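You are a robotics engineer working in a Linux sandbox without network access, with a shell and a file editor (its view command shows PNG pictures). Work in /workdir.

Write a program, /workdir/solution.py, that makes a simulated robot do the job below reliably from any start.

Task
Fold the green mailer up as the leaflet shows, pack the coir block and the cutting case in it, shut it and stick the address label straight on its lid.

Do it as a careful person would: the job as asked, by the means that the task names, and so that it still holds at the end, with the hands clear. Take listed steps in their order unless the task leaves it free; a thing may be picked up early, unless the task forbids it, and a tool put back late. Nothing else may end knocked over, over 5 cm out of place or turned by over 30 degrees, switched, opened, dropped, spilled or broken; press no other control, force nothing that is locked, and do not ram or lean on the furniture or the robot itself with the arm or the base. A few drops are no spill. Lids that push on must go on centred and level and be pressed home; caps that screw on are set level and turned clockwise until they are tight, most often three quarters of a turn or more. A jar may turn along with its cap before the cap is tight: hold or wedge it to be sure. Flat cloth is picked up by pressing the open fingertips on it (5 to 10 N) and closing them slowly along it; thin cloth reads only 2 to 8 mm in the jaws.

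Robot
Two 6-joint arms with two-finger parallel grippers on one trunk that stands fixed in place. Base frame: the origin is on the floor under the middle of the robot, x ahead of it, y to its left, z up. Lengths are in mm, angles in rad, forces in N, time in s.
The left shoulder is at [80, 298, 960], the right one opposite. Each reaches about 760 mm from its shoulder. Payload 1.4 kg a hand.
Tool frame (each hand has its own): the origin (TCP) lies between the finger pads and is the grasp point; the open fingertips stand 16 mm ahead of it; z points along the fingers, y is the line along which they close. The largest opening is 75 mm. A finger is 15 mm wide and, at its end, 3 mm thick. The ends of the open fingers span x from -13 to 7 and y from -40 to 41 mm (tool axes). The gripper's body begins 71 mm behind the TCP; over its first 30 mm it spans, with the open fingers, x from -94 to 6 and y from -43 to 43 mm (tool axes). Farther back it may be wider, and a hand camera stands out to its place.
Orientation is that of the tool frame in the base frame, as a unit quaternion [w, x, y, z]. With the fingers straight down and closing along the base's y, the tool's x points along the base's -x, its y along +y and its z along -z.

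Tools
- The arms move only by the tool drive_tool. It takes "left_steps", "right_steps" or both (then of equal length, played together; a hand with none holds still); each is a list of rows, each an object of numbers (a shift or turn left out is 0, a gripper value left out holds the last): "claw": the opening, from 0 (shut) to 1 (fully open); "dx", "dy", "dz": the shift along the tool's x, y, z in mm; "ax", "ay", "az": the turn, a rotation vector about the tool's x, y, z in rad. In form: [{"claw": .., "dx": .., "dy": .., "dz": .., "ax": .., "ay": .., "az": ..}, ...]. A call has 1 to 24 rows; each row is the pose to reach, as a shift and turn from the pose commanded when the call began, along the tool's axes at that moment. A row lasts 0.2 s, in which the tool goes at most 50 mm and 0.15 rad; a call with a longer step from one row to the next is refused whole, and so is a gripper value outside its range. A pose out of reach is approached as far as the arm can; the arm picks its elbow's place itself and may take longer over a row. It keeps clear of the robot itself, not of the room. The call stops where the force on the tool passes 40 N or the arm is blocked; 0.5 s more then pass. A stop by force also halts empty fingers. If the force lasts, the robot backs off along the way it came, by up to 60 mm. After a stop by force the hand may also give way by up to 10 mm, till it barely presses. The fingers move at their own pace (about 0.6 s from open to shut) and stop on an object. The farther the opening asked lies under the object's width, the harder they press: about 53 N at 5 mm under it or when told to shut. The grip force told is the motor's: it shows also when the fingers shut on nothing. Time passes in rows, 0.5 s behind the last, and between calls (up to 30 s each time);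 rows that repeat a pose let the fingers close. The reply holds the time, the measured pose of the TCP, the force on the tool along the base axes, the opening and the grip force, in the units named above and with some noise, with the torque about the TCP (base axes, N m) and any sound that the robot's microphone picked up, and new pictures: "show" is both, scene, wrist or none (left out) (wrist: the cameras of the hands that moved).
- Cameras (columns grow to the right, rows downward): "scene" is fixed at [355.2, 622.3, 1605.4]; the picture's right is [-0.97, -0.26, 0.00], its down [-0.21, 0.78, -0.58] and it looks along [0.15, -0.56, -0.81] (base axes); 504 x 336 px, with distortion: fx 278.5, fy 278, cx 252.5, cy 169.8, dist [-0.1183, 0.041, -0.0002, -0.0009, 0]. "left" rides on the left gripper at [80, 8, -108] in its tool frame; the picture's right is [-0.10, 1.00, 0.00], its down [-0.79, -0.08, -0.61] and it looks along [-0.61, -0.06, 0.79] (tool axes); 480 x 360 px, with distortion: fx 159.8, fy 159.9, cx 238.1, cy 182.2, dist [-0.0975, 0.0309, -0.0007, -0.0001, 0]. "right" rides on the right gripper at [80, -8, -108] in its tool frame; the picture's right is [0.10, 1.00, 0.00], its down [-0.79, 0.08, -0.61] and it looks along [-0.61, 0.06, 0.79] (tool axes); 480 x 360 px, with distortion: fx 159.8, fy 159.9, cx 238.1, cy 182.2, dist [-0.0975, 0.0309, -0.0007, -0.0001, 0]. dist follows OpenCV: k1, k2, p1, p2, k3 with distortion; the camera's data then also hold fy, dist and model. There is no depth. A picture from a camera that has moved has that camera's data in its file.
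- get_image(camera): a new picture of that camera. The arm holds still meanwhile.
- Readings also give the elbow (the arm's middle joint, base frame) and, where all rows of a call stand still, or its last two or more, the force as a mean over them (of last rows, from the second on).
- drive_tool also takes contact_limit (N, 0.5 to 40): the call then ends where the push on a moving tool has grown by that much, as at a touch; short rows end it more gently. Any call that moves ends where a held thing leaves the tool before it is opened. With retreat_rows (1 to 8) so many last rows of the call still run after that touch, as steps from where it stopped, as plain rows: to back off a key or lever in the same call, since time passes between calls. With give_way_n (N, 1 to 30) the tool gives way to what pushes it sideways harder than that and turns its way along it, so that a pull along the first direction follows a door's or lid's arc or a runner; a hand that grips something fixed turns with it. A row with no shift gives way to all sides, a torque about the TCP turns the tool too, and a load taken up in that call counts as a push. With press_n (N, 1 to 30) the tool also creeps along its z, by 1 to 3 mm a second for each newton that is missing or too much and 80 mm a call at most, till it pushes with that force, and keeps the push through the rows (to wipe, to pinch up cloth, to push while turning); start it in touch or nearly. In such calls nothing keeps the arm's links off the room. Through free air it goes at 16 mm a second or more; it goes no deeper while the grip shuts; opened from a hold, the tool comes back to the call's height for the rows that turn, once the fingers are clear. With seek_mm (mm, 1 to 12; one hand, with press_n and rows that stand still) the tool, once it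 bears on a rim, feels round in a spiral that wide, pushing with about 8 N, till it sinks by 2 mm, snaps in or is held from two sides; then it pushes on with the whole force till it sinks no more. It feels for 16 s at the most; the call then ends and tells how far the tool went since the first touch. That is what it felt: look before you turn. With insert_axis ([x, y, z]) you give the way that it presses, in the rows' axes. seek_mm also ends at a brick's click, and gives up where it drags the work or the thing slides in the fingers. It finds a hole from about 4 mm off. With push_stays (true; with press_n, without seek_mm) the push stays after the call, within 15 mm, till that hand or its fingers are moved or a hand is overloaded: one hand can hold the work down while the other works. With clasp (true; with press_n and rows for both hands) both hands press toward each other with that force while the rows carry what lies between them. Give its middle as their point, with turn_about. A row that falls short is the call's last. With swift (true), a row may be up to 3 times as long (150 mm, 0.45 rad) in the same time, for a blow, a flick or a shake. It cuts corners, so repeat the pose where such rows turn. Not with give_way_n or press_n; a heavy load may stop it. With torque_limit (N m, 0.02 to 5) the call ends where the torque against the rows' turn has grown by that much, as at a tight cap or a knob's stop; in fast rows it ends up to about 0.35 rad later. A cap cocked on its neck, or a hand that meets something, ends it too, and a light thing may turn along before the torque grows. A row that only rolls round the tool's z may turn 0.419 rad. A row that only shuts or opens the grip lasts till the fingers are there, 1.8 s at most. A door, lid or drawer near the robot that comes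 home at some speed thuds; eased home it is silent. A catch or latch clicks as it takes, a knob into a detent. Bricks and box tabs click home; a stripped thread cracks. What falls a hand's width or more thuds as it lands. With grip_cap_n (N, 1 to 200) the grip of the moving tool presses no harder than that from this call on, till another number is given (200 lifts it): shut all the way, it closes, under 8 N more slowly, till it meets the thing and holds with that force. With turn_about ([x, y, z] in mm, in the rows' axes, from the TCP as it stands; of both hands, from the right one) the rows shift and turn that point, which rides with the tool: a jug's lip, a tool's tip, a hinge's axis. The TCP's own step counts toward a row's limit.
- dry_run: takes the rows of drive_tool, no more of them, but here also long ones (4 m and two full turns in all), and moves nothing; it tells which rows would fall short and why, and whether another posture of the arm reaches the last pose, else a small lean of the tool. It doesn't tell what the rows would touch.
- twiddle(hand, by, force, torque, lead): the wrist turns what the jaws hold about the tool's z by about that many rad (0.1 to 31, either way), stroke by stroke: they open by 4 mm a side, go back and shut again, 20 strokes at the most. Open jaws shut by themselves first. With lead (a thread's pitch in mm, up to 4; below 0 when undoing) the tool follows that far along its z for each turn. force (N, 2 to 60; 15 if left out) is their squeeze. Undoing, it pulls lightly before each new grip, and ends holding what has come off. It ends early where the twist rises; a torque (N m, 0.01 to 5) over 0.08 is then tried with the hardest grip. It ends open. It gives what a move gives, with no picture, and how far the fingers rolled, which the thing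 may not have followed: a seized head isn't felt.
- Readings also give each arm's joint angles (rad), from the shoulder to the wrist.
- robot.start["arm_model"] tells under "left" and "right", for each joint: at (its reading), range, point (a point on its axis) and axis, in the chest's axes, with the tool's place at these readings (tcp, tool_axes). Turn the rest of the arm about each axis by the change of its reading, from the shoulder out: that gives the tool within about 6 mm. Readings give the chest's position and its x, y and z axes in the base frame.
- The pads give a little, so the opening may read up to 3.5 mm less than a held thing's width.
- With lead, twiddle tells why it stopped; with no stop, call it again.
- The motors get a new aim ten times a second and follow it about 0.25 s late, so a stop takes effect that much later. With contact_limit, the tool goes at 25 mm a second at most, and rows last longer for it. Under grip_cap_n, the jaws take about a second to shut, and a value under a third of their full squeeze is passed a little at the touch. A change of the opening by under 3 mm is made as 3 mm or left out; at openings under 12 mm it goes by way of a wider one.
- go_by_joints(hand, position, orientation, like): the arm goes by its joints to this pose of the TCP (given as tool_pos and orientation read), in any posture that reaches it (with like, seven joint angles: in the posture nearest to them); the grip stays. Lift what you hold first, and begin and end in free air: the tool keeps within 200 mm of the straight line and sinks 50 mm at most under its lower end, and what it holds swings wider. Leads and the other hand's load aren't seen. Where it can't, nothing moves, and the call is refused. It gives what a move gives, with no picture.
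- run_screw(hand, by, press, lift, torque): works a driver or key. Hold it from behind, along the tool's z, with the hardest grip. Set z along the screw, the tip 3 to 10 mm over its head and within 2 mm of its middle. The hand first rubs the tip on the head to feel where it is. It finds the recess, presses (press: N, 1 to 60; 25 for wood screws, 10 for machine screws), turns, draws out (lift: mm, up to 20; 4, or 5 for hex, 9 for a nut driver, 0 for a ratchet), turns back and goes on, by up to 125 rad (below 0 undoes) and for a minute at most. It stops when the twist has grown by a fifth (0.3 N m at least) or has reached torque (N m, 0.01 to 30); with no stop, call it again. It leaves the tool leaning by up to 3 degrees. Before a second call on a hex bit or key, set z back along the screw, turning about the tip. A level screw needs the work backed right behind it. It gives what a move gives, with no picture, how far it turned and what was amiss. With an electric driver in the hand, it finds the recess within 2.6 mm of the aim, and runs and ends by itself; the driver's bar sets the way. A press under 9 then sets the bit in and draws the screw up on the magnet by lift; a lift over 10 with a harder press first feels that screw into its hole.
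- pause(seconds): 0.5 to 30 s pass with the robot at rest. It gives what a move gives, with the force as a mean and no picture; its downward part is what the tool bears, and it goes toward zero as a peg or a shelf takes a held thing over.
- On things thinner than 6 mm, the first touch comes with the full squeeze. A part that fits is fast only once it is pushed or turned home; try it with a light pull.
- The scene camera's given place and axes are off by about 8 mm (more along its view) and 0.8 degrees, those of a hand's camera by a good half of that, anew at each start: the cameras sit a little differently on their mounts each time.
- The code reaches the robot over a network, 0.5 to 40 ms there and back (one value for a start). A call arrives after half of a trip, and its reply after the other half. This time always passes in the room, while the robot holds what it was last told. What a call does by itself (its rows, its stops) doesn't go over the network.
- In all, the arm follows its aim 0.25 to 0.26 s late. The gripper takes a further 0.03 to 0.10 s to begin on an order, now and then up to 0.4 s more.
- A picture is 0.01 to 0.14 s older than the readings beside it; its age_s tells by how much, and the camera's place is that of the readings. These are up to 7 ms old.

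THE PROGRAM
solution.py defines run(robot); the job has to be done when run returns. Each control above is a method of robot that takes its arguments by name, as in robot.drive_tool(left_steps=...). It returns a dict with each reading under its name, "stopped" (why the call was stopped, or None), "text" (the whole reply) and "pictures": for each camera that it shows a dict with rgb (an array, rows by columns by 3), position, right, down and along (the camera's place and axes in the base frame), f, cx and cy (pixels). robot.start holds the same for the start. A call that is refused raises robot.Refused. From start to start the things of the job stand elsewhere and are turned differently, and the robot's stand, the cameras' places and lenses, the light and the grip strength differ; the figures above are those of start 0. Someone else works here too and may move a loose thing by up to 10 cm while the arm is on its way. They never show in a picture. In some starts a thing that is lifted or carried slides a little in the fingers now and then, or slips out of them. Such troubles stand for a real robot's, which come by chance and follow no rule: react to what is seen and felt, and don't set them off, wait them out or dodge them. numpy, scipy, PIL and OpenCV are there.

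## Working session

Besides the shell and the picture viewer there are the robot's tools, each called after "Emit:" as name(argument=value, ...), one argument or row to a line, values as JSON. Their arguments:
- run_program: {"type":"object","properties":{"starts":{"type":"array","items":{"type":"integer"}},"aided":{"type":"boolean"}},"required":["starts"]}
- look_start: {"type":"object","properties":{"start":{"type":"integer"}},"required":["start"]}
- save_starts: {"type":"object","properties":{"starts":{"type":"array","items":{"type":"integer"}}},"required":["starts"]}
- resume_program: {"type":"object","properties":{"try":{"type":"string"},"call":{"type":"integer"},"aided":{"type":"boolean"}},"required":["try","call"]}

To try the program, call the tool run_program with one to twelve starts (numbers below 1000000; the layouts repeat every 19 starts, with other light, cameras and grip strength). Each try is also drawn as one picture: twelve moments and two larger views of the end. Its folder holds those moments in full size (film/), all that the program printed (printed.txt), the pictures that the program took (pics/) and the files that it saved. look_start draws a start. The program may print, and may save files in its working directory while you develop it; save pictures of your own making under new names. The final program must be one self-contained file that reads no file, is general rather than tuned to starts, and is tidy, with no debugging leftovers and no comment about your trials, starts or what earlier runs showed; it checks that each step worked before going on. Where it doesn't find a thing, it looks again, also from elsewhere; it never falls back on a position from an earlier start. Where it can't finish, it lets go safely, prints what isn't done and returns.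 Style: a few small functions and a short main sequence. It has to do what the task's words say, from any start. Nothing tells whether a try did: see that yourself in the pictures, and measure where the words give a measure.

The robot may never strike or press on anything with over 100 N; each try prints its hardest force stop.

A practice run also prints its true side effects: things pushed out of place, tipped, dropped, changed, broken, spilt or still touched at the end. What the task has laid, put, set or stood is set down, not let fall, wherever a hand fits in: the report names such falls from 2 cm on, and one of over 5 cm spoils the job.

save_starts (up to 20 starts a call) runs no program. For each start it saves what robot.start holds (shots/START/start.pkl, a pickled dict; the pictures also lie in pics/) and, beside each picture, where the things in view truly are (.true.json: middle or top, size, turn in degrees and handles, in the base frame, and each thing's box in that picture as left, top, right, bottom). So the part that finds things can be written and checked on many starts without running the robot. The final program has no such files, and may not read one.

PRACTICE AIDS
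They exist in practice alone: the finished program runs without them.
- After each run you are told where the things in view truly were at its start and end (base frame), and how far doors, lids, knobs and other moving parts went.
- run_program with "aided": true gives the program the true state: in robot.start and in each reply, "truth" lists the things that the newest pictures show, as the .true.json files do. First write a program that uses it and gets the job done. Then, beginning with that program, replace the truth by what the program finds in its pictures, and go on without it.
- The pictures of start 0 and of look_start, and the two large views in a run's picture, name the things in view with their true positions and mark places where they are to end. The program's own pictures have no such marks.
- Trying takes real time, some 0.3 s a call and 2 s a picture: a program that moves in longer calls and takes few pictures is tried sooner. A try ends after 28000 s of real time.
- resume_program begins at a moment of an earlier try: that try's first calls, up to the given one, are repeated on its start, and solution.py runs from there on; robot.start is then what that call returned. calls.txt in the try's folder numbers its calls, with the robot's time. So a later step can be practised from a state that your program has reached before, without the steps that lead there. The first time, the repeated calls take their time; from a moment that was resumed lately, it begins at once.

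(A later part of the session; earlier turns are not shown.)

```bash
cd /workdir && cat src/4_rig.py
```

```text
# ---------------------------------------------------------------- moving

class Rig:
    """The robot, and what is known of the things on the table."""

    def __init__(self, robot):
        self.robot = robot
        self.arms = self.left, self.right = Arm('left', robot.start), Arm('right', robot.start)
        self.angles, self.doubts = {}, {}                    # of the mailer's hinges
        self.things = {}                                     # poses of block, case and label
        self.feeder = np.mgrid[200:700:25, -600:-90:25, TABLE + 80:TABLE + 81].reshape(3, -1).T
        self.edge = None                                     # x of the table's front edge
        self.heard, self.tries, self.label_hold = '', 0, None
        self.random = np.random.default_rng(0)

    def other(self, arm):
        return self.right if arm is self.left else self.left

    def call(self, control, **arguments):
        try:
            reply = getattr(self.robot, control)(**arguments)
        except self.robot.Refused as refusal:
            raise Trouble(str(refusal))
        if 'left_tool_pos' in reply:
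            for arm in self.arms:
                arm.read(reply)
        self.heard += reply['text']
        return reply

    def pause(self, seconds):
        self.call('pause', seconds=seconds)

    def play(self, plans, **options):
        """Run rows of (joint angles, push, twist, gap) for one arm or both."""
        rows = {arm: [arm.command(*row) for row in plan] for arm, plan in plans.items()}
        while all(rows.values()):
            rows, held = subdivided(rows), {arm: (arm.sent, arm.gap) for arm in self.arms}
            steps = {arm.name + '_steps': arm.steps(plan[:24]) for arm, plan in rows.items()}
            reply, done = self.call('drive_tool', **steps, **options), 24
            if reply['stopped'] or 'out of reach' in reply['text']:
                for arm in self.arms:                        # the robot now aims at where the hands are
                    arm.sent, arm.adrift = arm.q, True
                reason = reply['stopped'] or 'a pose was out of reach'
                lost = any(arm.holds and arm.width < 0.9 < arm.grasped and arm.name in reason for arm in self.arms)
                if lost or 'held thing left' not in reason or self.left.holds in CONTENTS:
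                    for arm in self.arms:
                        arm.wanted, arm.push, arm.twist = arm.q, NIL, NIL
                    raise Trouble(reason)
                count = len(next(iter(rows.values())))
                rows = {arm: rows.get(arm, [held[arm]] * count) for arm in self.arms}
                done = min(int(reason.split()[3]), count - 1)
            rows = {arm: plan[done:] for arm, plan in rows.items()}

    def move(self, paths, frame=None, step=25, **options):
        """Lead the fingertips straight from waypoint to waypoint, given in the mailer's frame or another."""
        plans = {arm: [] for arm in paths}
        now = {arm: replace(arm.here(ROOM), gap=arm.gap, push=arm.push, twist=arm.twist) for arm in paths}
        for i in range(max(map(len, paths.values()))):
            then = {arm: in_room(path[min(i, len(path) - 1)], frame or arm.frame, now[arm]) for arm, path in paths.items()}
            count = max(rows_between(now[arm], then[arm], step) for arm in paths)
            for arm in paths:
                for t in np.arange(1, count + 1) / count:
                    way = blend(now[arm], then[arm], t)
                    plans[arm].append((arm.solve(ROOM(way.p), way.R), way.push, way.twist, way.gap))
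            now = then
        self.play(plans, **options)

    def go(self, arm, *ways, **options):
        self.move({arm: ways}, **options)

    def travel(self, arm, way, frame=None):
        """Go through free air to a waypoint, round whatever is in the way."""
        way = in_room(way, frame or arm.frame, replace(arm.here(ROOM), gap=arm.gap))
        self.travel_to_joints(arm, arm.solve(ROOM(way.p), way.R), way.gap)

    def travel_to_joints(self, arm, goal, gap):
        if arm.adrift:
            tcp = arm.tcp(arm.sent)
            quaternion = np.roll(Rotation.from_matrix(tcp.R).as_quat(), 1)
            self.call('go_by_joints', hand=arm.name, position=tcp.p.tolist(), orientation=quaternion.tolist())
        arm.adrift, arm.trim = False, np.zeros(6)
        corners, plan = find_route(arm, goal, max(gap, arm.gap), self.obstacles(arm), self.random), []
        for a, b in zip(corners, corners[1:]):
            plan += [(q, NIL, NIL, gap) for q in np.linspace(a, b, 2 + int(sweep(b - a) / 36))[1:]]
        self.play({arm: plan})

    def settle(self, arm):
        """Take up what friction and sag have left of the last move."""
        arm.trim = arm.trim + (arm.wanted - arm.at).clip(-0.03, 0.03)
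        self.play({arm: [(arm.wanted, arm.push, arm.twist, arm.gap)]})

    def fixtures(self):
        return np.vstack([self.feeder] + [top_points(name, self.things[name]) for name in CONTENTS if name in self.things])

    def obstacles(self, arm):
        other = self.other(arm)
        shell = unit(np.mgrid[-1:2:.9, -1:2:.9, -1:2:.9].reshape(3, -1).T)
        hand = other.spheres(other.q)[:, None] + RADII[:, None, None] * shell
        return np.vstack([hand.reshape(-1, 3), self.fixtures(), card_points(arm.frame, self.angles)])

    def view(self, arm):
        picture = self.call('get_image', camera=arm.name)['pictures'][arm.name]
        return View(picture, arm.pose(arm.at) @ arm.mount)

    def put_mailer(self, pose):
        for arm in self.arms:
            arm.frame = pose

    def bend(self, angles, doubt=6):
        """Note how some hinges are expected to stand."""
        self.angles = {**self.angles, **angles}
        self.doubts = {**self.doubts, **dict.fromkeys(angles, doubt)}

    def look(self, arm, *options):
        """See through a hand's camera where the mailer is and how its hinges stand; options are other likely angles."""
        view, guess = self.view(arm), levelled(arm.frame)
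        doubts = {**dict.fromkeys(PANELS, 1), 'floor': 0.01, **self.doubts}
        fits = [fit_mailer(view, guess, {**self.angles, **option}, doubts) for option in ({}, *options)]
        seen = max(fits, key=Sighting.worth)
        if seen.match < 0.7:
            seen = max(seen, search_mailer(view, guess, seen.angles, doubts, 112, 35), key=Sighting.worth)
        if seen.match < 0.5 or seen.count < 30:
            raise Trouble('the mailer was not seen')
        self.angles = {**self.angles, **{name: angle for name, angle in seen.angles.items() if doubts[name] > 2}}
        arm.frame = seen.pose
        if not self.other(arm).holds:
            self.other(arm).frame = levelled(seen.pose)
        return view

    def carry(self, arm, goal, push=0):
        """Slide the mailer to a pose with the hand that holds it."""
        start, grip = levelled(arm.frame), arm.here(levelled(arm.frame))
        frames = [part_way(start, goal, t) for t in np.linspace(0, 1, 2 + int(abs(wrap(goal.yaw - start.yaw)) / 8))[1:]]
        self.go(arm, *[Way(ROOM.inverse(frame(grip.p)), frame.R @ grip.R, push=push) for frame in frames], frame=ROOM, step=12)
        self.other(arm).frame, arm.frame = goal, goal @ start.inverse @ arm.frame


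def in_room(way, frame, before):
    """The waypoint in the room's frame, with what it leaves out taken from the one before."""
    frame = ROOM.inverse @ frame
    return Way(before.p if way.p is None else frame(way.p), before.R if way.R is None else frame.R @ way.R,
               before.gap if way.gap is None else way.gap, frame.R @ (way.push + NIL), frame.R @ (way.twist + NIL))


def rows_between(a, b, step):
    needs = (norm(b.p - a.p) / step, norm(turn_of(a.R.T @ b.R)) / 5, norm(b.push - a.push) / 3, abs(b.gap - a.gap) / 20)
    return max(1, int(np.ceil(max(needs) - 0.02)))


def blend(a, b, t):
    p, gap, push, twist = (x + (y - x) * t for x, y in ((a.p, b.p), (a.gap, b.gap), (a.push, b.push), (a.twist, b.twist)))
    return Way(p, a.R @ turn(turn_of(a.R.T @ b.R), t), gap, push, twist)


def sweep(change):
    """About how far the hand goes for a change of the joint angles."""
    return norm(change * vec(520, 560, 450, 300, 300, 300), axis=-1)


def clearance(spheres, tree, floor=TABLE, radii=RADII):
    x, y, z = np.moveaxis(spheres, -1, 0)
    beyond = 700 + 0.3 * (z - TABLE) - x                     # the leaflet stands behind the work
    return np.minimum.reduce([tree.query(spheres, distance_upper_bound=100)[0], z - floor, beyond, 660 - y]) - radii


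def find_route(arm, goal, gap, obstacles, random):
    """Corners, in joint space, of a short way that keeps clear of everything."""
    tree, start = cKDTree(obstacles), arm.wanted
    ends = arm.spheres(np.array([start, goal]), gap)[:, None]
    tight, trunk = clearance(ends, tree), trunk_room(arm.side, np.array([start, goal])).min()

    def free(a, b):
        q = np.linspace(a, b, 2 + int(sweep(b - a) / 15))
        spheres = arm.spheres(q, gap)
        need = np.minimum(margin, (tight - 3 + margin / 200 * norm(spheres - ends, axis=-1)).min(0))
        return (clearance(spheres, tree) > need).all() and trunk_room(arm.side, q).min() > min(20, trunk - 2)

    def near(q, other):
        pose, ways = arm.pose(q), [q]
        for size in np.linspace(0.15, 1, 40):
            p = pose.p + size * (random.normal(0, 60, 3) + random.uniform(0, 160) * Z - random.uniform(0, 120) * pose.R[:, 2])
            ways.append(arm.joints(p, pose.R) + (other - q) * random.uniform(0, 0.5) * size)
        return [way for way in ways if way is q or slack(way) > 2 and free(q, way)]

    for margin in (30, 20, 10, 4):
        if free(start, goal):
            return [start, goal]
        lasts = near(goal, start)
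        routes = [[start, a, b, goal] for a in near(start, goal) for b in lasts]
        for route in sorted(routes, key=lambda route: sweep(np.diff(route, axis=0)).sum())[:400]:
            if free(*route[1:3]):
                return route
    raise Trouble(f'no free way for the {arm.name} arm')


def comfort(rig, arm, way, places, turns, card=None):
    """For the mailer at each of some poses, how well the arm can take a waypoint: about the degrees it has to spare."""
    q = arm.joints(places + turns @ np.asarray(way.p, float), turns @ way.R)
    spheres = arm.spheres(q, 40)
    room = clearance(spheres, cKDTree(rig.fixtures()), -np.inf)[:, RADII > 25].min(1)
    if card:
        wrist = (spheres[:, len(HAND):] - places[:, None]) @ turns
        room = np.minimum(room, (card.query(wrist)[0] - RADII[len(HAND):]).min(1))
    return np.minimum.reduce([slack(q), trunk_room(arm.side, q) / 3 - 2, room / 2 + 4])


def best_spot(rig, near, work, spread=(60, 90, 20)):
    """The pose near a given one at which the mailer is on the table and the arms best reach their waypoints."""
    dx, dy, dyaw = spread
    grid = np.mgrid[-dx:dx + 1:12, -dy:dy + 1:15, -dyaw:dyaw + 1:4].reshape(3, -1).T
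    places, turns = near.p + grid * vec(1, 1, 0), spin(2, np.radians(near.yaw + grid[:, 2]))
    card = card_points(Pose(NIL, np.eye(3)), rig.angles)[::2]
    scores = [comfort(rig, arm, way, places, turns, cKDTree(card)) for arm, ways in work.items() for way in ways]
    card = places[:, None] + card @ turns.transpose(0, 2, 1)
    scores.append(clearance(card, cKDTree(rig.fixtures()), -np.inf, 0).min(1) / 2)
    scores.append(places[:, 0] - rig.edge - 60)
    best = (np.minimum(np.min(scores, 0), 12) - norm(grid * vec(1, 1, 4), axis=1) / 50).argmax()
    return Pose(places[best], turns[best])


def ease(rig, arm, way, *frames):
    return comfort(rig, arm, way, np.array([frame.p for frame in frames]), np.array([frame.R for frame in frames])).min()


def easiest(rig, arm, ways, frame):
    return max(ways, key=lambda way: ease(rig, arm, way, frame))
```

```bash
cd /workdir && cat src/1_geometry.py src/2_arms.py src/5_calibrate.py src/6_things.py
```

```text
"""Fold the mailer, pack the coir block and the cutting case, shut the lid and stick the label on.

Lengths are in mm, forces in N and angles in degrees; only joint angles are in rad.
The mailer's frame has u towards the lid, v to the left and z up from the table.
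"""
from contextlib import suppress
from dataclasses import dataclass, replace
from functools import partial
from itertools import product

import cv2
import numpy as np
from numpy.linalg import norm
from scipy.optimize import least_squares
from scipy.spatial import cKDTree
from scipy.spatial.transform import Rotation

X, Y, Z = np.eye(3)
NIL = np.zeros(3)
TABLE = 735.0


class Trouble(Exception):
    """A step did not go as it should."""


# ---------------------------------------------------------------- geometry

def vec(*values):
    return np.array(values, float)


def unit(v):
    return v / norm(v, axis=-1, keepdims=True)


def sin(angle):
    return np.sin(np.radians(angle))


def cos(angle):
    return np.cos(np.radians(angle))


def wrap(angle, period=360):
    return (angle + period / 2) % period - period / 2


def bearing(v):
    return np.degrees(np.arctan2(v[1], v[0]))


def turn(axis, angle=1):
    return Rotation.from_rotvec(np.asarray(axis, float) * angle, degrees=True).as_matrix()


def turn_of(R):
    return Rotation.from_matrix(R).as_rotvec(degrees=True)


def tool(along, x_hint):
    """The hand's axes with the fingers pointing along a direction."""
    z = unit(along)
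    y = unit(np.cross(z, x_hint))
    return np.stack([np.cross(y, z), y, z], -1)


def aim(lean_u=0, lean_v=0, roll=0):
    """Fingers down, the hand leaning towards u and v; at roll 0 its camera is on the -u side."""
    return turn(vec(-lean_v, lean_u, 0)) @ turn(Z, roll) @ np.diag([-1.0, 1, -1])


@dataclass
class Pose:
    p: np.ndarray
    R: np.ndarray

    def __call__(self, points):
        return self.p + np.asarray(points, float) @ self.R.T

    def __matmul__(self, other):
        return Pose(self(other.p), self.R @ other.R)

    @property
    def inverse(self):
        return Pose(-self.p @ self.R, self.R.T)

    @property
    def yaw(self):
        return bearing(self.R[:, 0])


def flat(x, y, yaw=0, z=0):
    """A level pose at a height above the table."""
    return Pose(vec(x, y, TABLE + z), turn(Z, yaw))


def levelled(pose, z=0):
    return flat(*pose.p[:2], pose.yaw, z)


def part_way(start, goal, share):
    return Pose(start.p + (goal.p - start.p) * share, turn(Z, wrap(goal.yaw - start.yaw) * share) @ start.R)


@dataclass
class Way:
    """A waypoint of the fingertips. What is None stays as it is; push and twist fall to nil."""
    p: object = None
    R: object = None
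    gap: object = None
    push: object = 0
    twist: object = 0


def behind(way, distance, **changes):
    """The waypoint drawn back along the fingers."""
    return replace(way, p=way.p - way.R[:, 2] * distance, push=0, **changes)


ROOM = flat(0, 0)


# ---------------------------------------------------------------- arms

LINKS = (264.0, 252.3, 74.0)
WRIST = vec(-44, 0, -182.6)                                  # from the fingertips, in the hand's axes
LOWEST = np.radians([-150, -88, 3, -74, -88, -118])
HIGHEST = np.radians([150, 118, 161, 102, 88, 118])
STIFFNESS = vec(80, 80, 80, 10, 10, 10) * 1000               # N mm / rad
FRICTION = vec(4.4, 13, 9, 8, 7.5, 7.5) / 1000               # rad by which a motor trails its command
PLAY = vec(2.7, 1, 0.5, 0.3, 1.2, 1.2) / 1000                # rad by which a joint trails its motor
HAND = np.array([(0, 1, -8, 9), (-12, 1, -30, 22), (-28, 1, -58, 38),          # x, side, z, radius
                 (0, -1, -8, 9), (-12, -1, -30, 22), (-28, -1, -58, 38),
                 (-70, 0, -88, 50), (-25, 0, -88, 52), (-44, 0, -136, 34),
                 (25, 0, -136, 22), (83, 0, -132, 30)], float)
RADII = np.r_[HAND[:, 3], 44, 40, 50, 42, 42, 42]


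def spin(axis, angle):
    R = np.zeros(np.shape(angle) + (3, 3))
    i, j = (axis + 1) % 3, (axis + 2) % 3
    R[..., axis, axis] = 1
    R[..., i, i] = R[..., j, j] = np.cos(angle)
    R[..., j, i] = np.sin(angle)
    R[..., i, j] = -np.sin(angle)
    return R


def shoulder(side):
    return vec(60, 300 * side, 960)


def forward(side, q):
    """Place and axes of the fingertips, and a point on and the direction of each joint's axis."""
    R = base = spin(2, q[..., 0])
    points = [shoulder(side) + 0 * R[..., 0], shoulder(side) + 20 * R[..., 0]]
    for k, length in enumerate(LINKS, 1):
        R = R @ spin(1, q[..., k])
        points.append(points[-1] + length * R[..., 2])
    hand = R @ spin(0, q[..., 4]) @ spin(2, q[..., 5])
    axes = [base[..., 2]] + [base[..., 1]] * 3 + [R[..., 0], hand[..., 2]]
    return points[-1] - hand @ WRIST, hand, np.stack(points + points[-1:], -2), np.stack(axes, -2)


def backward(side, p, R):
    """Joint angles for a pose of the fingertips; beyond reach the elbow's angle is negative."""
    upper, fore, neck = LINKS
    wrist = p + R @ WRIST - shoulder(side)
    q0 = np.arctan2(wrist[..., 1], wrist[..., 0])
    R = spin(2, -q0) @ R
    pitch = np.arctan2(R[..., 0, 2], R[..., 2, 2]) % (2 * np.pi)
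    q4 = -np.arcsin(R[..., 1, 2].clip(-1, 1))
    out = np.hypot(wrist[..., 0], wrist[..., 1]) - 20 - neck * np.sin(pitch)
    up = wrist[..., 2] - neck * np.cos(pitch)
    bend = (out ** 2 + up ** 2 - upper ** 2 - fore ** 2) / (2 * upper * fore)
    q2 = np.arccos(bend.clip(-1, 1)) - np.maximum(bend - 1, 0)
    q1 = np.arctan2(out, up) - np.arctan2(fore * np.sin(q2), upper + fore * np.cos(q2))
    R = spin(0, -q4) @ spin(1, -pitch) @ R
    return np.stack([q0, q1, q2, pitch - q1 - q2, q4, np.arctan2(R[..., 1, 0], R[..., 0, 0])], -1)


def slack(q):
    """Degrees left to the nearest end of a joint's range; those to a straight elbow count for less."""
    return np.degrees(np.minimum((q - LOWEST) * vec(1, 1, 0.33, 1, 1, 1), HIGHEST - q)).min(-1)


def trunk_room(side, q):
    """How far the arm is from the plate that carries the shoulders."""
    p, R, points, _ = forward(side, q)
    parts = np.stack([p + R @ vec(84, 0, -132), p + R @ vec(-36, 0, -73), p + R @ vec(-20, 0, -20),
                      points[..., 4, :], points[..., 3, :]], -2)
    away = np.hypot((parts[..., 0] - 159).clip(0), (abs(parts[..., 2] - 824.5) - 23.5).clip(0))
    return (away - vec(24, 76, 52, 40, 55)).min(-1)


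class Arm:
    """One arm: its calibration, what it was told last, and the mailer's pose as it sees it."""

    def __init__(self, name, start):
        self.name, self.side = name, 1 if name == 'left' else -1
        self.read(start)
        self.offset, self.shift = np.zeros(6), NIL
        self.mount = Pose(*forward(self.side, self.q)[:2]).inverse @ camera_pose(start['pictures'][name])
        self.wanted = self.sent = self.q
        self.drift = self.trim = np.zeros(6)
        self.push = self.twist = self.lever = NIL
        self.gap, self.adrift, self.frame = 75.0, False, ROOM
        self.holds, self.grasped = None, 0                   # what it holds, and how thick that was

    def read(self, reply):
        R = Rotation.from_quat(np.roll(reply[self.name + '_orientation'], -1)).as_matrix()
        self.q = backward(self.side, reply[self.name + '_tool_pos'] + 16 * R[:, 2], R)
        self.width = reply[self.name + '_width']

    def pose(self, q):
        p, R = forward(self.side, q + self.offset)[:2]
        return Pose(p + self.shift, R)

    @property
    def at(self):
        """The joint angles that the last reading stands for."""
        return self.q - PLAY * self.drift

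    def joints(self, p, R):
        return backward(self.side, p - self.shift, R) - self.offset

    def reaches(self, q, margin=4):
        return (slack(q) > margin) & (trunk_room(self.side, q) > 4 * margin)

    def solve(self, p, R):
        """Joint angles for the fingertips' pose; at the end of a joint's range the hand tips a little instead."""
        q, error = self.joints(p, R), np.zeros(6)
        for _ in range(12 if slack(q) < 2 else 0):
            q = np.clip(q, LOWEST + 0.035, HIGHEST - 0.035)
            tip, axes_now, points, axes = forward(self.side, q + self.offset)
            error = np.r_[p - self.shift - tip, turn_of(R @ axes_now.T) * 0.2]
            slopes = np.c_[np.cross(axes, tip - points), np.degrees(axes) * 0.2].T
            slopes *= (q > LOWEST + 0.036) & (q < HIGHEST - 0.036)
            q = q + np.linalg.solve(slopes.T @ slopes + np.eye(6), slopes.T @ error)
        if norm(error) > 3 or trunk_room(self.side, q) < 0:
            raise Trouble(f'the {self.name} arm cannot reach {p.round()}')
        return q

    def here(self, frame=None):
        """The pose that the fingertips are meant to have, as a waypoint."""
        pose = (frame or self.frame).inverse @ self.pose(self.wanted)
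        return Way(pose.p, pose.R)

    def spheres(self, q, gap=None):
        """Centres of the spheres (RADII) that wrap hand and forearm."""
        p, R, points, axes = forward(self.side, q + self.offset)
        hand = HAND[:, :3] * vec(1, (self.gap if gap is None else gap) / 2, 1)
        wrist, neck, elbow = points[..., 4, :], points[..., 3, :], points[..., 2, :]
        arm = [wrist, wrist - 65 * axes[..., 4, :]] + [neck + (elbow - neck) * t for t in (0, .3, .6, .9)]
        return np.concatenate([p[..., None, :] + hand @ np.swapaxes(R, -1, -2), np.stack(arm, -2)], -2) + self.shift

    def command(self, q, push, twist, gap):
        """What to tell the soft joints so that they reach q against friction and press as asked."""
        self.drift = np.clip(self.drift + (q - self.wanted) / 0.002, -1, 1)
        self.wanted, self.push, self.twist, self.gap = q, push, twist, gap
        p, R, points, axes = forward(self.side, q)
        torque = np.cross(axes, p + R @ self.lever - points) @ push + axes @ twist
        q = q + (FRICTION + PLAY) * self.drift + self.trim + torque / STIFFNESS
        return np.clip(q, LOWEST + .01, HIGHEST - .01), gap

    def tcp(self, q):
        p, R = forward(self.side, q)[:2]
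        return Pose(p - 16 * R[:, 2], R)

    def steps(self, rows):
        origin, steps = self.tcp(self.sent).inverse, []
        for self.sent, gap in rows:
            step = origin @ self.tcp(self.sent)
            values = np.r_[step.p, np.radians(turn_of(step.R)), gap / 75].tolist()
            steps.append(dict(zip(('dx', 'dy', 'dz', 'ax', 'ay', 'az', 'claw'), values)))
        return steps


def subdivided(rows):
    """The arms' rows, split so that no step is longer than the robot takes."""
    fine = {arm: [] for arm in rows}
    for row in zip(*rows.values()):
        last = {arm: fine[arm][-1][0] if fine[arm] else arm.sent for arm in rows}
        moves = [arm.tcp(last[arm]).inverse @ arm.tcp(q) for arm, (q, _) in zip(rows, row)]
        parts = 1 + int(max(max(norm(move.p) / 46, norm(turn_of(move.R)) / 8) for move in moves))
        for arm, (q, gap) in zip(rows, row):
            fine[arm] += [(between, gap) for between in np.linspace(last[arm], q, parts + 1)[1:]]
    return fine


# ---------------------------------------------------------------- calibration

def rest(rig, arm):
    """Take a hand up and out to its own side."""
    rig.travel(arm, Way((330, 400 * arm.side, 230), aim(-10, 0, -25 * arm.side), gap=0), ROOM)


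def viewpoints(rig, arm, count=9):
    """Widely different postures from which the hand's camera sees the blank."""
    sight = unit(rig.random.normal(0, 0.6, (3000, 3)) * vec(1, 1, 0) - Z)
    cameras = tool(sight, rig.random.normal(size=sight.shape)) @ turn(X, -12)
    eyes = arm.frame(30 * X) - sight * rig.random.uniform(230, 340, (len(sight), 1))
    q = arm.joints(eyes + cameras @ arm.mount.inverse.p, cameras @ arm.mount.inverse.R)
    q = q[arm.reaches(q, 10)]
    q = q[clearance(arm.spheres(q), cKDTree(rig.obstacles(arm))).min(1) > 55]
    chosen = [arm.wanted]
    while len(chosen) <= count:
        chosen.append(q[norm(q[:, None] - chosen, axis=2).min(1).argmax()])
    for i in range(1, count):
        chosen[i:] = sorted(chosen[i:], key=lambda q: sweep(q - chosen[i - 1]))
    return chosen[1:]


def survey(rig, arm):
    """Joint readings, each with a picture whose camera's pose is found relative to the blank."""
    shots = []
    for q in viewpoints(rig, arm):
        rig.travel_to_joints(arm, q, 0)
        view = rig.view(arm)
        seen = search_mailer(view, arm.frame, {}, {}, 64, 15)
        if seen.match > 0.7 and seen.count > 100:
            view.pose = seen.pose.inverse @ view.pose
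            shots.append((arm.at, view))
    rest(rig, arm)
    return shots


def solve_calibration(rig, shots):
    """Fit each arm's joint offsets and camera mount, and the blank's pose; return the typical misfit."""
    mounts, guess = [arm.mount for arm in rig.arms], rig.left.frame
    doubt = np.r_[[0.02] * 3, [0.06] * 3, 5, 5, 7, [0.4] * 3, 4, 4, 6]

    def misfits(x):
        rig.put_mailer(flat(*x[30:]))
        errors = []
        for arm, mount, own, taken in zip(rig.arms, mounts, x[:30].reshape(2, 15) * doubt, shots):
            arm.offset, arm.mount = own[:6], mount @ Pose(own[6:9], turn(own[9:12]))
            middle = vec(450, 150 * arm.side, 800)           # amid the work, the fingertips are read nearly right
            arm.shift = own[12:] + middle - forward(arm.side, backward(arm.side, middle, aim()) + arm.offset)[0]
            for q, view in taken:
                error = arm.frame.inverse @ arm.pose(q) @ arm.mount @ view.pose.inverse
                errors += [error.p, turn_of(error.R) / 0.25]
        return np.concatenate(errors + [x[:30]])

    fit = least_squares(misfits, np.r_[np.zeros(30), guess.p[:2], guess.yaw], loss='soft_l1', f_scale=1.5, max_nfev=30)
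    return np.percentile(abs(misfits(fit.x)[:-30]), 90)


def calibrate(rig):
    """Find the blank, then learn from many views of it where the hands truly are."""
    pictures = rig.robot.start['pictures'].values()
    sightings = [search_mailer(View(picture, camera_pose(picture)), flat(440, 60), {}, {}, 200, 180) for picture in pictures]
    rig.put_mailer(levelled(max(sightings, key=Sighting.worth).pose))
    for arm in rig.arms:
        rest(rig, arm)
    shots = [survey(rig, arm) for arm in rig.arms]
    solve_calibration(rig, shots)
    views = [view for taken in shots for _, view in taken]
    for view in views:
        view.pose = rig.left.frame @ view.pose
    rig.edge = table_edge(views, 100)


# ---------------------------------------------------------------- picking and placing

def find_thing(rig, name):
    """Look for a thing from above its side of the table, from one place after another."""
    arm, height = (rig.right, 75) if name == 'label' else (rig.left, 0)
    spots = [(430, 370), (540, 290), (380, 450), (500, 160)]
    for i in np.roll(range(len(spots)), -rig.tries):
        x, y = spots[i]
        rig.travel(arm, Way((x, y * arm.side, 230 + height / 2), aim((400 - x) / 6), gap=0), ROOM)
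        pose, score = search_thing(rig.view(arm), name, flat(460, 330 * arm.side, 0, height), 232)
        if score > 0.45:
            rig.things[name] = pose
            return pose
    raise Trouble(f'the {name} was not found')


GRIPS = [(abs(pitch) / 12 + abs(cant) / 3, Way((4 + 30 * sin(abs(cant))) * Z, turn(X, cant) @ aim(pitch, 0, roll)))
         for cant, pitch, roll in product((0, -6, 6, -12, 12), sorted(range(-30, 31, 6), key=abs), (0, 180))]
HALF_TURN = Pose(NIL, turn(Z, 180))


def plan_grip(rig, pose, goal, grips=GRIPS):
    """How the left hand best takes a thing across its width, and which way round it comes to a goal."""
    plans = [(min(ease(rig, rig.left, grip, pose, end), 7) - cost, grip, end)
             for cost, grip in grips for end in (goal, goal @ HALF_TURN)]
    return max(plans, key=lambda plan: plan[0])


def hover(rig, name, goal, grips):
    """Bring the open left hand right over a thing; return its pose, the grip and the pose at the goal."""
    for _ in range(4):
        guess = rig.things.get(name) or find_thing(rig, name)
        _, grip, end = plan_grip(rig, guess, goal, grips)
        rig.travel(rig.left, Way(60 * Z, grip.R, gap=72), guess)
        pose, score = search_thing(rig.view(rig.left), name, guess, 64)
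        rig.things[name] = pose if score > 0.5 else find_thing(rig, name)
        if score > 0.5 and norm(pose.p - guess.p) < 15 and abs(wrap(pose.yaw - guess.yaw, 180)) < 15:
            return flat(*pose.p[:2], guess.yaw + wrap(pose.yaw - guess.yaw, 180)), grip, end
    raise Trouble(f'the {name} could not be made out')


def check_held(rig, name):
    if abs(rig.left.width - 2 * SIZES[name][1]) > 6:
        raise Trouble(f'the {name} is not in the hand')


def pick(rig, name, pose, grip):
    arm = rig.left
    del rig.things[name]
    rig.go(arm, Way(32 * Z, grip.R), frame=pose)
    rig.settle(arm)
    rig.go(arm, grip, frame=pose, step=6)
    if pose.inverse(arm.pose(arm.at).p)[2] > grip.p[2] + 7:
        raise Trouble(f'the fingers did not get round the {name}')
    rig.go(arm, Way(gap=0), Way(), Way(), Way(), Way(), grip_cap_n=12)
    check_held(rig, name)
    arm.holds = name


def bring(rig, grip, start, goal):
    """Carry what the left hand holds from pose to pose, as low as the other things allow."""
    line = np.linspace(start.p, goal.p, 12)
    lift = 28 if cKDTree(rig.fixtures()).query(line)[0].min() < 75 else 14
    rig.go(rig.left, Way(grip.p + lift * Z), frame=start, step=12)
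    rig.settle(rig.left)
    via = turn(Z, -bearing(line[6] - shoulder(1)))
    rolls = [bearing(via @ frame.R @ grip.R @ -X) for frame in (start, goal)]
    routes = [[Way(ROOM.inverse(p) + grip.p + lift * Z, turn(Z, (rolls[1] - rolls[0]) * t ** power) @ start.R @ grip.R)
               for p, t in zip(line, np.linspace(0, 1, 12))] for power in (1, 3, 0.4)]
    rig.go(rig.left, *max(routes, key=lambda ways: min(ease(rig, rig.left, way, ROOM) for way in ways)), frame=ROOM)


def set_down(rig, name, grip, pose):
    arm = rig.left
    rig.go(arm, Way(grip.p + 12 * Z, grip.R), frame=pose, step=12)
    rig.go(arm, grip, Way(push=-2 * Z), Way(push=-2 * Z), frame=pose, step=5)
    check_held(rig, name)
    arm.holds = None
    rig.go(arm, Way(gap=arm.width + 6), Way(), grip_cap_n=200)
    rig.go(arm, Way(grip.p + 25 * Z), Way(75 * Z), frame=pose)


def nearness(name, pose, other, other_pose):
    return cKDTree(top_points(other, other_pose)).query(top_points(name, pose))[0].min()


def parking_spots(rig):
    return [flat(max(rig.edge + 45, 370) + dx, 505, 90) for dx in (0, 100)]


def park(rig, name, spot):
    pose, grip, spot = hover(rig, name, spot, GRIPS)
    pick(rig, name, pose, grip)
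    bring(rig, grip, pose, spot)
    set_down(rig, name, grip, spot)
    rig.things[name] = spot


def find_feeder(rig):
    rig.feeder = feeder_points(find_thing(rig, 'label'))
    rest(rig, rig.right)


def clear_table(rig):
    """Put block and case aside, out of the blank's way."""
    spots = parking_spots(rig)
    for name in CONTENTS:
        find_thing(rig, name)
    for _ in CONTENTS:
        moves = [(name, spot, other) for name, other in (CONTENTS, CONTENTS[::-1]) for spot in spots
                 if min(norm(rig.things[name].p - spot.p) for spot in spots) > 25]
        if moves:
            name, spot, _ = max(moves, key=lambda move: min(nearness(*move, rig.things[move[2]]), 35)
                                - norm(rig.things[move[0]].p - move[1].p) / 100)
            park(rig, name, spot)
```

```bash
cd /workdir && cat src/7_walls.py src/8_sides.py
```

```text
# ---------------------------------------------------------------- front and back wall

def swing(out, angle):
    """For a panel that points to `out` when flat: the direction along it and its inner normal at an angle."""
    return out * cos(angle) + Z * sin(angle), Z * cos(angle) - out * sin(angle)


def touch_down(point):
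    return [Way(point + height * Z) for height in (18, 11, 6, 3, 0)]


def press(rig, arm, point, R, side=NIL):
    """Hold the card down with the shut fingertips."""
    rig.travel(arm, Way(vec(*point, 50), R, gap=0))
    rig.go(arm, *touch_down(vec(*point, 3)), Way(push=-14 * Z), Way(push=side - 14 * Z))
    arm.holds, arm.grasped = 'floor', 0


def lift_off(rig, arm, height=40):
    rig.go(arm, Way(), Way(arm.here().p + height * Z))
    arm.holds = None


def pinch(rig, arm, part, thickness=2.3):
    rig.go(arm, Way(gap=0), Way(), grip_cap_n=200)
    if abs(arm.width - thickness) > 1 + thickness / 5:
        raise Trouble(f'the {part} is not in the {arm.name} hand')
    arm.holds, arm.grasped = part, arm.width


def let_go(rig, arm, gap=40, distance=70):
    rig.go(arm, Way(gap=gap), Way(), behind(arm.here(), distance))
    arm.holds = None


MIDDLE = Pose(32 * X, np.eye(3))
FAR_PAIRS = [((0, 150), (0, -150)), ((-80, 115), (80, -115)), ((80, 115), (-80, -115)),
             ((-80, 115), (160, -105)), ((160, 105), (-80, -115)), ((232, 0), (-85, 0))]


def outstretched(arm, p):
    """The easiest way for a hand to point down at a place."""
    outward = p - shoulder(arm.side)
    return turn(Z, bearing(outward)) @ aim(-np.clip((norm(outward[:2]) - 330) * 0.17, 0, 60))


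def plan_stroke(rig, start, goal):
    """How far towards a goal two fingertips far apart can take the blank: its end pose and their tracks."""
    def plan(pair, share):
        frames = [part_way(start @ MIDDLE, goal @ MIDDLE, t) @ MIDDLE.inverse for t in np.linspace(0, share, 7)]
        tracks = {arm: np.array([frame((*point, 3)) for frame in frames]) for arm, point in zip(rig.arms, pair)}
        spare = [min(ease(rig, arm, Way(NIL, outstretched(arm, track[3])), *[Pose(p, np.eye(3)) for p in track[::3]]),
                     track[:, 0].min() - rig.edge - 15) for arm, track in tracks.items()]
        apart = (tracks[rig.left] - tracks[rig.right])[:, 1].min()
        return min(*spare, (apart - 120) / 5, 8) + 6 * share + apart / 300, frames[-1], tracks

    return max((plan(pair[::order], share) for pair, order, share in product(FAR_PAIRS, (1, -1), (1.05, .75, .5, .3))),
               key=lambda plan: plan[0])[1:]


def stroke(rig, goal):
    """Press two fingertips on the flat blank and slide it towards a pose."""
    start, paths = levelled(rig.left.frame), {}
    end, tracks = plan_stroke(rig, start, goal)
    for arm, track in tracks.items():
        points = ROOM.inverse(track)
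        rig.travel(arm, Way(points[0] + 60 * Z, outstretched(arm, track[3]), gap=0), ROOM)
        pushes = [4 * unit(b - a) - 8 * Z for a, b in zip(points, points[1:])]
        paths[arm] = [*touch_down(points[0]), Way(push=-8 * Z), Way(push=pushes[0]),
                      *[Way(p, push=push) for p, push in zip(points[1:], pushes)],
                      Way(push=-8 * Z), Way(), Way(points[-1] + 90 * Z)]
    rig.look(rig.left)
    if norm(rig.left.frame.p - start.p) < 20:
        rig.move({arm: path[:6] for arm, path in paths.items()}, ROOM)
        rig.move({arm: path[6:-3] for arm, path in paths.items()}, ROOM, 12)
        rig.move({arm: path[-3:] for arm, path in paths.items()}, ROOM)
        rig.put_mailer(part_way(start, end, 0.85))
        rig.look(rig.left)


def slide_blank(rig, goal):
    """Turn the blank where there is room for that, then bring it to its goal."""
    middle = vec(max(rig.edge + 115, 410), np.clip(rig.feeder[:, 1].max() + 260, 70, 170))
    for _ in range(16):
        now = rig.left.frame
        angle, miss = wrap(goal.yaw - now.yaw), goal.p - now.p
        if abs(angle) < 6 and abs(miss[0]) < 10 and abs(miss[1]) < 18:
            return
        if abs(angle) < 40:
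            stroke(rig, goal @ Pose(NIL, turn(Z, np.clip(angle, -5, 5))))
        else:
            room = norm((now @ MIDDLE).p[:2] - middle) < 60
            stroke(rig, flat(*middle, now.yaw + room * np.clip(angle, -55, 55)) @ MIDDLE.inverse)
    raise Trouble('the blank would not slide')


def on_front(angle, v, r=30, floor=0, skew=0, **more):
    """Jaws round the front wall, which stands at an angle to the table."""
    along = swing(-X, angle)[0]
    return Way(vec(51.5, v, 1.5) + 103 * swing(-X, floor)[0] + r * along, tool(-along * cos(skew) - Y * sin(skew), Y), **more)


def under_front(u, z):
    """The lower of the open fingers at a place under the front wall."""
    return Way(vec(u, -60, z) + swing(-X, 28)[1] * 37.5, aim(-62, 0, -90), gap=75)


def take_front(rig):
    """Rock the blank over the table's edge and take the front wall as it comes up."""
    left, right = rig.arms
    work = {right: [under_front(-135, 60), under_front(-85, 10), on_front(24, -60, floor=8)]}
    slide_blank(rig, best_spot(rig, flat(rig.edge + 112, 80, 58), work, (0, 90, 16)))
    rig.travel(right, under_front(-135, 60))
    rig.look(right)
    overhang = np.clip(rig.edge - 207, 22, 40)
    point = ROOM.inverse(left.frame.p + left.frame.R[:, 1] * (left.frame.p[0] - rig.edge + overhang) / -left.frame.R[0, 1])
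    cramp = np.clip((340 - rig.edge) / 100, 0, 1)
    rig.travel(left, Way(point + 60 * Z, aim(5 + 15 * cramp, 15 + 15 * cramp, -62), gap=0), ROOM)
    rig.go(left, Way(point + 8 * Z), frame=ROOM)
    rig.settle(left)
    rig.go(left, Way(point + (3 - 0.42 * overhang - 3 * rig.tries) * Z, push=-1.5 * Z), frame=ROOM, step=4)
    rig.go(right, under_front(-135, 20), under_front(-85, 10), step=12)
    up = left.here().p
    rig.move({left: [Way(up + 14 * Z), Way(up + 74 * Z)], right: [Way(), Way(gap=0)]}, step=10)
    pinch(rig, right, 'front wall')
    rig.go(right, on_front(24, -60, floor=8))
    rig.bend({'floor': 8, 'back': 8, 'front': 16}, 8)


def front_work(angle, r=32, **more):
    return on_front(angle, 30 + (r - 32) * 0.36, r, skew=20, **more)


def on_flap(angle, lid=0, **more):
    """The left jaws round the flap's corner, with the back wall at an angle and the lid at an angle to that."""
    along = swing(X, angle + lid)[0]
    p = vec(51.5, 50, 1.5) + 59.3 * swing(X, angle)[0] + 120.7 * along
    return Way(p, tool(-cos(55) * along - sin(55) * Y, Y), **more)


def crease_walls(rig):
    """Crease both walls with the right hand, so that the front wall and the lid stand off the table."""
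    left, right = rig.arms
    holder = aim(5, 28, -90)
    rig.travel(left, Way((72, -20, 120), holder))
    rig.look(left)
    work = {right: [on_front(24, -60), on_front(55, -60, floor=45), on_front(82, -60)],
            left: [Way(vec(72, -20, 3), holder), front_work(60, floor=19), front_work(152)]}
    rig.carry(right, best_spot(rig, flat(450, 80, 58), work))
    rig.travel(left, Way((72, -20, 120), holder))
    rig.look(left)
    press(rig, left, (72, -20), holder, -X)
    rig.go(right, *[on_front(floor + 10, -60, floor=floor) for floor in (15, 30, 45)], step=12)
    rig.pause(4)
    rig.go(right, on_front(35, -60, floor=25), step=12)
    lift_off(rig, left, 30)
    rig.go(left, Way((50, 140, 150)))
    rig.go(right, on_front(35, -60, floor=10), on_front(35, -60, push=-2 * Z),
           *[on_front(angle, -60, push=-3.5 * Z) for angle in (50, 65, 82)])
    rig.go(right, on_front(65, -60), on_front(45, -60))
    let_go(rig, right)
    rig.bend({'floor': 16, 'back': 16, 'front': 36}, 10)
    rest(rig, right)


def fold_front(rig):
    """Fold the front wall far over, so that it springs back to upright."""
    left = rig.left
    rig.travel(left, front_work(80, 110, floor=19, gap=40))
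    rig.look(left)
    floor = rig.angles['floor']
    angle = rig.angles['front'] + floor
    rig.go(left, front_work(angle + 10, 75, floor=floor), front_work(angle, floor=floor))
    pinch(rig, left, 'front wall')
    rig.go(left, front_work(angle), *[front_work(a, push=-Z * (7 if a > 125 else 3.5)) for a in np.linspace(angle + 10, 152, 7)])
    rig.pause(5)
    rig.go(left, *[front_work(a, push=-Z) for a in (135, 115, 91)])
    work = {left: [on_flap(19), behind(on_flap(29), 70), on_flap(90), on_flap(146)], rig.right: [Way(vec(8, -50, 3), FLOOR_HOLDER)]}
    rig.bend({'front': 85, 'left front ear': -12, 'right front ear': -12})
    rig.carry(left, best_spot(rig, flat(430, 50, 65), work))
    rig.go(left, Way(gap=50), front_work(100, 110, floor=floor))
    left.holds = None
    rig.look(left)


FLOOR_HOLDER = aim(-14, 10, -90)


def fold_back(rig):
    """Fold the back wall far over by the lid's flap; the left hand keeps the flap."""
    left, right = rig.arms
    rig.travel(left, behind(on_flap(60), 90, gap=40))
    rig.travel(right, Way((8, -50, 100), FLOOR_HOLDER, gap=0))
    rig.look(right)
    press(rig, right, (8, -50), FLOOR_HOLDER, X)
    rig.bend({'floor': 0}, 0.01)
    rig.look(left)
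    angle = rig.angles['back']
    rig.travel(left, behind(on_flap(angle + 10), 70))
    rig.go(left, behind(on_flap(angle), 65), on_flap(angle))
    pinch(rig, left, 'flap')
    rig.go(left, *[on_flap(a, push=1.6 * swing(X, a)[1]) for a in np.linspace(angle + 10, 96, 8)])
    lift_off(rig, right, 20)
    rig.go(right, Way((-10, -60, 80)), Way((-90, -110, 110), aim(-25, 10, -80)))
    rig.bend({'back': 96})
    rest(rig, right)
    rig.go(left, *[on_flap(a, push=-Z * (5 if a > 130 else 3)) for a in (96, 105, 115, 125, 135, 146)])
    rig.pause(6)
    rig.go(left, *[on_flap(a, push=-Z) for a in (135, 120, 105, 89)])
    rig.bend({'back': 85})
    rig.bend({'lid': 5, 'flap': 0}, 3)


# ---------------------------------------------------------------- ears and side walls

def on_ear(arm, end, wall, angle, r=38, up=0, off=5, force=0):
    """The shut fingertips behind an ear of the front wall (end -1) or the back wall (end 1)."""
    s, (along, inward) = arm.side, swing(end * X, wall)
    ear, normal = s * Y * cos(angle) + inward * sin(angle), inward * cos(angle) - s * Y * sin(angle)
    leans = ((-35, -22, -21), (32, 32, 22), (55, 68, 80)) if end > 0 else ((-35, -12, 0), (25, 30, 28), (60, 70, 75))
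    lean_u, lean_v, roll = (np.interp(angle, (0, 90, 150), values) for values in leans)
    return Way(vec(51.5 * end, 92.4 * s, 1.5 + up) + 14 * along + r * ear - off * normal,
               aim(lean_u, lean_v * s, roll * s), 0, force * normal)


def fold_ear(rig, arm, wall):
    """Sweep an ear far into the box, so that it springs back to square."""
    end, name = 1 if wall == 'back' else -1, f'{arm.name} {wall} ear'
    rig.travel(arm, on_ear(arm, end, rig.angles[wall], -12, 100, 90, 14))
    rig.look(arm)
    way = partial(on_ear, arm, end, rig.angles[wall])
    rig.go(arm, way(-12, 60, 15, 14), way(-12, off=14))
    rig.go(arm, *[way(angle, force=2 if angle < 30 else 1.2) for angle in (0, 25, 50, 70, 90, 110, 130, 152 + 2 * end)], step=10)
    rig.pause(4)
    rig.go(arm, way(125, force=1), way(100), way(80), way(80, up=70, off=40), step=12)
    rig.bend({name: 88})


def before_front(arm, angle, up=0, **more):
    along, inward = swing(-X, angle)
    return Way(vec(-51.5, 55 * arm.side, 1.5 + up) + 40 * along - 5 * inward, aim(-30, 20 * arm.side, -90 * arm.side), **more)


def seat_front(rig, arm):
    """Push the front wall upright."""
    rig.travel(arm, before_front(arm, 50, 70, gap=0))
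    rig.go(arm, before_front(arm, 55), before_front(arm, 91, push=1.5 * X), step=8)
    rig.go(arm, before_front(arm, 60), before_front(arm, 60, 70), step=10)


def side_tool(arm, angle):
    return turn(X, -arm.side * np.interp(angle, (0, 90, 150), (48, 25, 0)))


def beside(arm, v, z):
    return Way(vec(-5, v * arm.side, z), side_tool(arm, 0) @ aim(-30), gap=0)


def under_side(arm, angle):
    """The shut fingertips under the end of a side panel, which stands at an angle."""
    along, inward = swing(arm.side * Y, angle)
    p = vec(-5, 95.7 * arm.side, 1.5) + 106 * along - (4 + 17 * np.tan(np.radians(max(47 - angle, 0)))) * inward
    return Way(p, side_tool(arm, angle) @ aim(-30), push=1.6 * inward)


def fork(arm, angle):
    """One finger leads the inner wall over to an angle, while the other keeps outside the outer wall."""
    s, (along, inward) = arm.side, swing(arm.side * Y, angle)
    finger = vec(np.interp(angle, (130, 190), (-5, 26)), 94 * s, 62) + 37 * along - 3 * inward
    gap = np.interp(angle, (195, 230, 255), (118, 106, 100)) - finger[1] * s if angle > 180 else 60
    R = side_tool(arm, angle) @ aim(-np.interp(angle, (130, 190), (30, 44)))
    return Way(finger + s * R[:, 1] * gap / 2, R, gap,
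               np.interp(angle, (90, 150), (2, 3.5)) * (inward if angle < 180 else -Z * cos(angle - 180)))


def astride(arm, z, u=26, lean=44, **more):
    """The jaws astride a side wall."""
    return Way(vec(u, 92 * arm.side, z), aim(-lean), **more)


def tilted_up(holder, hold):
    """The holding hand's waypoint that lifts the far side panel off the table."""
    pivot, R = 100 * holder.side * Y, turn(X, -8 * holder.side)
    return Way(pivot + R @ (hold.p - pivot) + (26 if holder.holds == 'flap' else 8) * Z, R @ hold.R)


def set_back(rig, angle):
    """Lead the held flap so that it stands at an angle to the floor as the right hand sees it."""
    left = rig.left
    left.frame = flat(*rig.right.frame.p[:2], left.frame.yaw)
    left.frame.p += left.frame.R[:, 1] * (left.here().p[1] - on_flap(angle).p[1])
    rig.go(left, on_flap(angle, push=-7 * Z), step=6)
    rig.bend({'back': angle - 3})


def roll_side(rig, arm):
    """Raise a side panel and roll it over the ears."""
    holder, side = rig.other(arm), arm.name + ' '
    hold = holder.here()
    rig.travel(arm, beside(arm, 250, 60))
    rig.look(arm)
    rig.go(holder, Way(push=-Z), tilted_up(holder, hold))
    rig.go(arm, beside(arm, 245, 12), beside(arm, 200, 10), step=12)
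    rig.go(holder, hold, Way(push=-8 * Z), step=10)
    rig.bend({side + 'outer': 7, side + 'top': 4, side + 'inner': 4}, 4)
    rig.look(arm)
    if holder.holds == 'flap':
        set_back(rig, 91)
    rig.go(arm, *[under_side(arm, angle) for angle in (12, 25, 40, 55, 70, 85)], step=12)
    rig.go(arm, *[fork(arm, angle) for angle in (92, 110, 130, 150)], step=8)
    rig.go(arm, *[fork(arm, angle) for angle in (165, 180, 195)], step=8)
    rig.bend({side + 'outer': 86, side + 'top': 75, side + 'inner': 35}, 15)
    rig.look(arm)
    rig.go(arm, *[fork(arm, angle) for angle in (210, 225, 240)], step=8)
    rig.bend({side + part: 90 for part in ('outer', 'top', 'inner')}, 1)


def lock_side(rig, arm):
    """Pinch the side wall, lifting its tab over the floor, and press its top down till the tab clicks in."""
    rig.heard = ''
    for rise in (8, 12, 6, 15):
        rig.go(arm, Way(vec(26, 90 * arm.side, 22), aim(-44), gap=28), step=8, grip_cap_n=200)
        rig.go(arm, *[astride(arm, 22 + rise * share, gap=gap, push=2 * Z) for share, gap in ((.4, 20), (.8, 14), (1, 10), (1, 0))])
        if arm.width > 11:
            continue
        rig.go(arm, Way(), Way(), grip_cap_n=4)
        rig.go(arm, astride(arm, 11), step=4)
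        arm.lever = vec(6, 0, -77)
        for force in (5, 10, 15):
            rig.go(arm, Way(push=-force * Z))
        rig.go(arm, Way(push=-3 * Z, gap=24), Way(), astride(arm, 25, 20), grip_cap_n=200)
        arm.lever = NIL
        if 'click' in rig.heard:
            return
    raise Trouble(f'the {arm.name} side wall did not click')


def on_wall(arm, **more):
    return astride(arm, 30, -5, 36, **more)


def side_work(arm):
    return ([on_ear(arm, end, 85, angle) for end in (-1, 1) for angle in (0, 90, 150)]
            + [beside(arm, 250, 12), under_side(arm, 45), under_side(arm, 88), fork(arm, 150), fork(arm, 195), astride(arm, 11)])


def fold_right(rig):
    """Fold in the right ears and roll the right side wall, while the left hand holds the flap."""
    left, right = rig.arms
    work = {right: side_work(right) + [before_front(right, 55)], left: [on_flap(83), on_flap(89, -24), tilted_up(left, on_flap(90))]}
    rig.carry(left, best_spot(rig, flat(425, 140, 24), work))
    rig.go(left, Way(push=-7 * Z))
    rig.bend({'back': 78}, 10)
    rig.travel(right, beside(right, 250, 100))
    rig.look(right)
    set_back(rig, 85)
    for wall in ('back', 'front'):
        fold_ear(rig, right, wall)
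    seat_front(rig, right)
    set_back(rig, 91)
    roll_side(rig, right)
    lock_side(rig, right)
    rig.go(right, on_wall(right))
    pinch(rig, right, 'wall', 8.6)


def fold_left(rig):
    """Fold in the left ears and roll the left side wall, while the right hand holds the right one."""
    left, right = rig.arms
    rig.go(left, on_flap(90), *[on_flap(89, lid, push=X) for lid in (-8, -16, -24)], step=10)
    rig.pause(3)
    rig.go(left, on_flap(89, -8), step=10)
    rig.bend({'lid': -8})
    let_go(rig, left, distance=80)
    rig.travel(left, Way((0, 260, 200), aim(-20, 30, 60)))
    work = {left: side_work(left), right: [on_wall(right), tilted_up(right, on_wall(right))]}
    rig.carry(right, best_spot(rig, flat(430, 110, -6), work))
    rig.go(right, Way(push=-8 * Z))
    for wall in ('back', 'front'):
        fold_ear(rig, left, wall)
    roll_side(rig, left)
    lock_side(rig, left)
    rig.go(left, on_wall(left))
    pinch(rig, left, 'wall', 8.6)
    rig.bend({name: 89 for name in PANELS if 'ear' in name or name in ('front', 'back')}, 1.5)
    let_go(rig, right, 36, 100)
    rest(rig, right)
```

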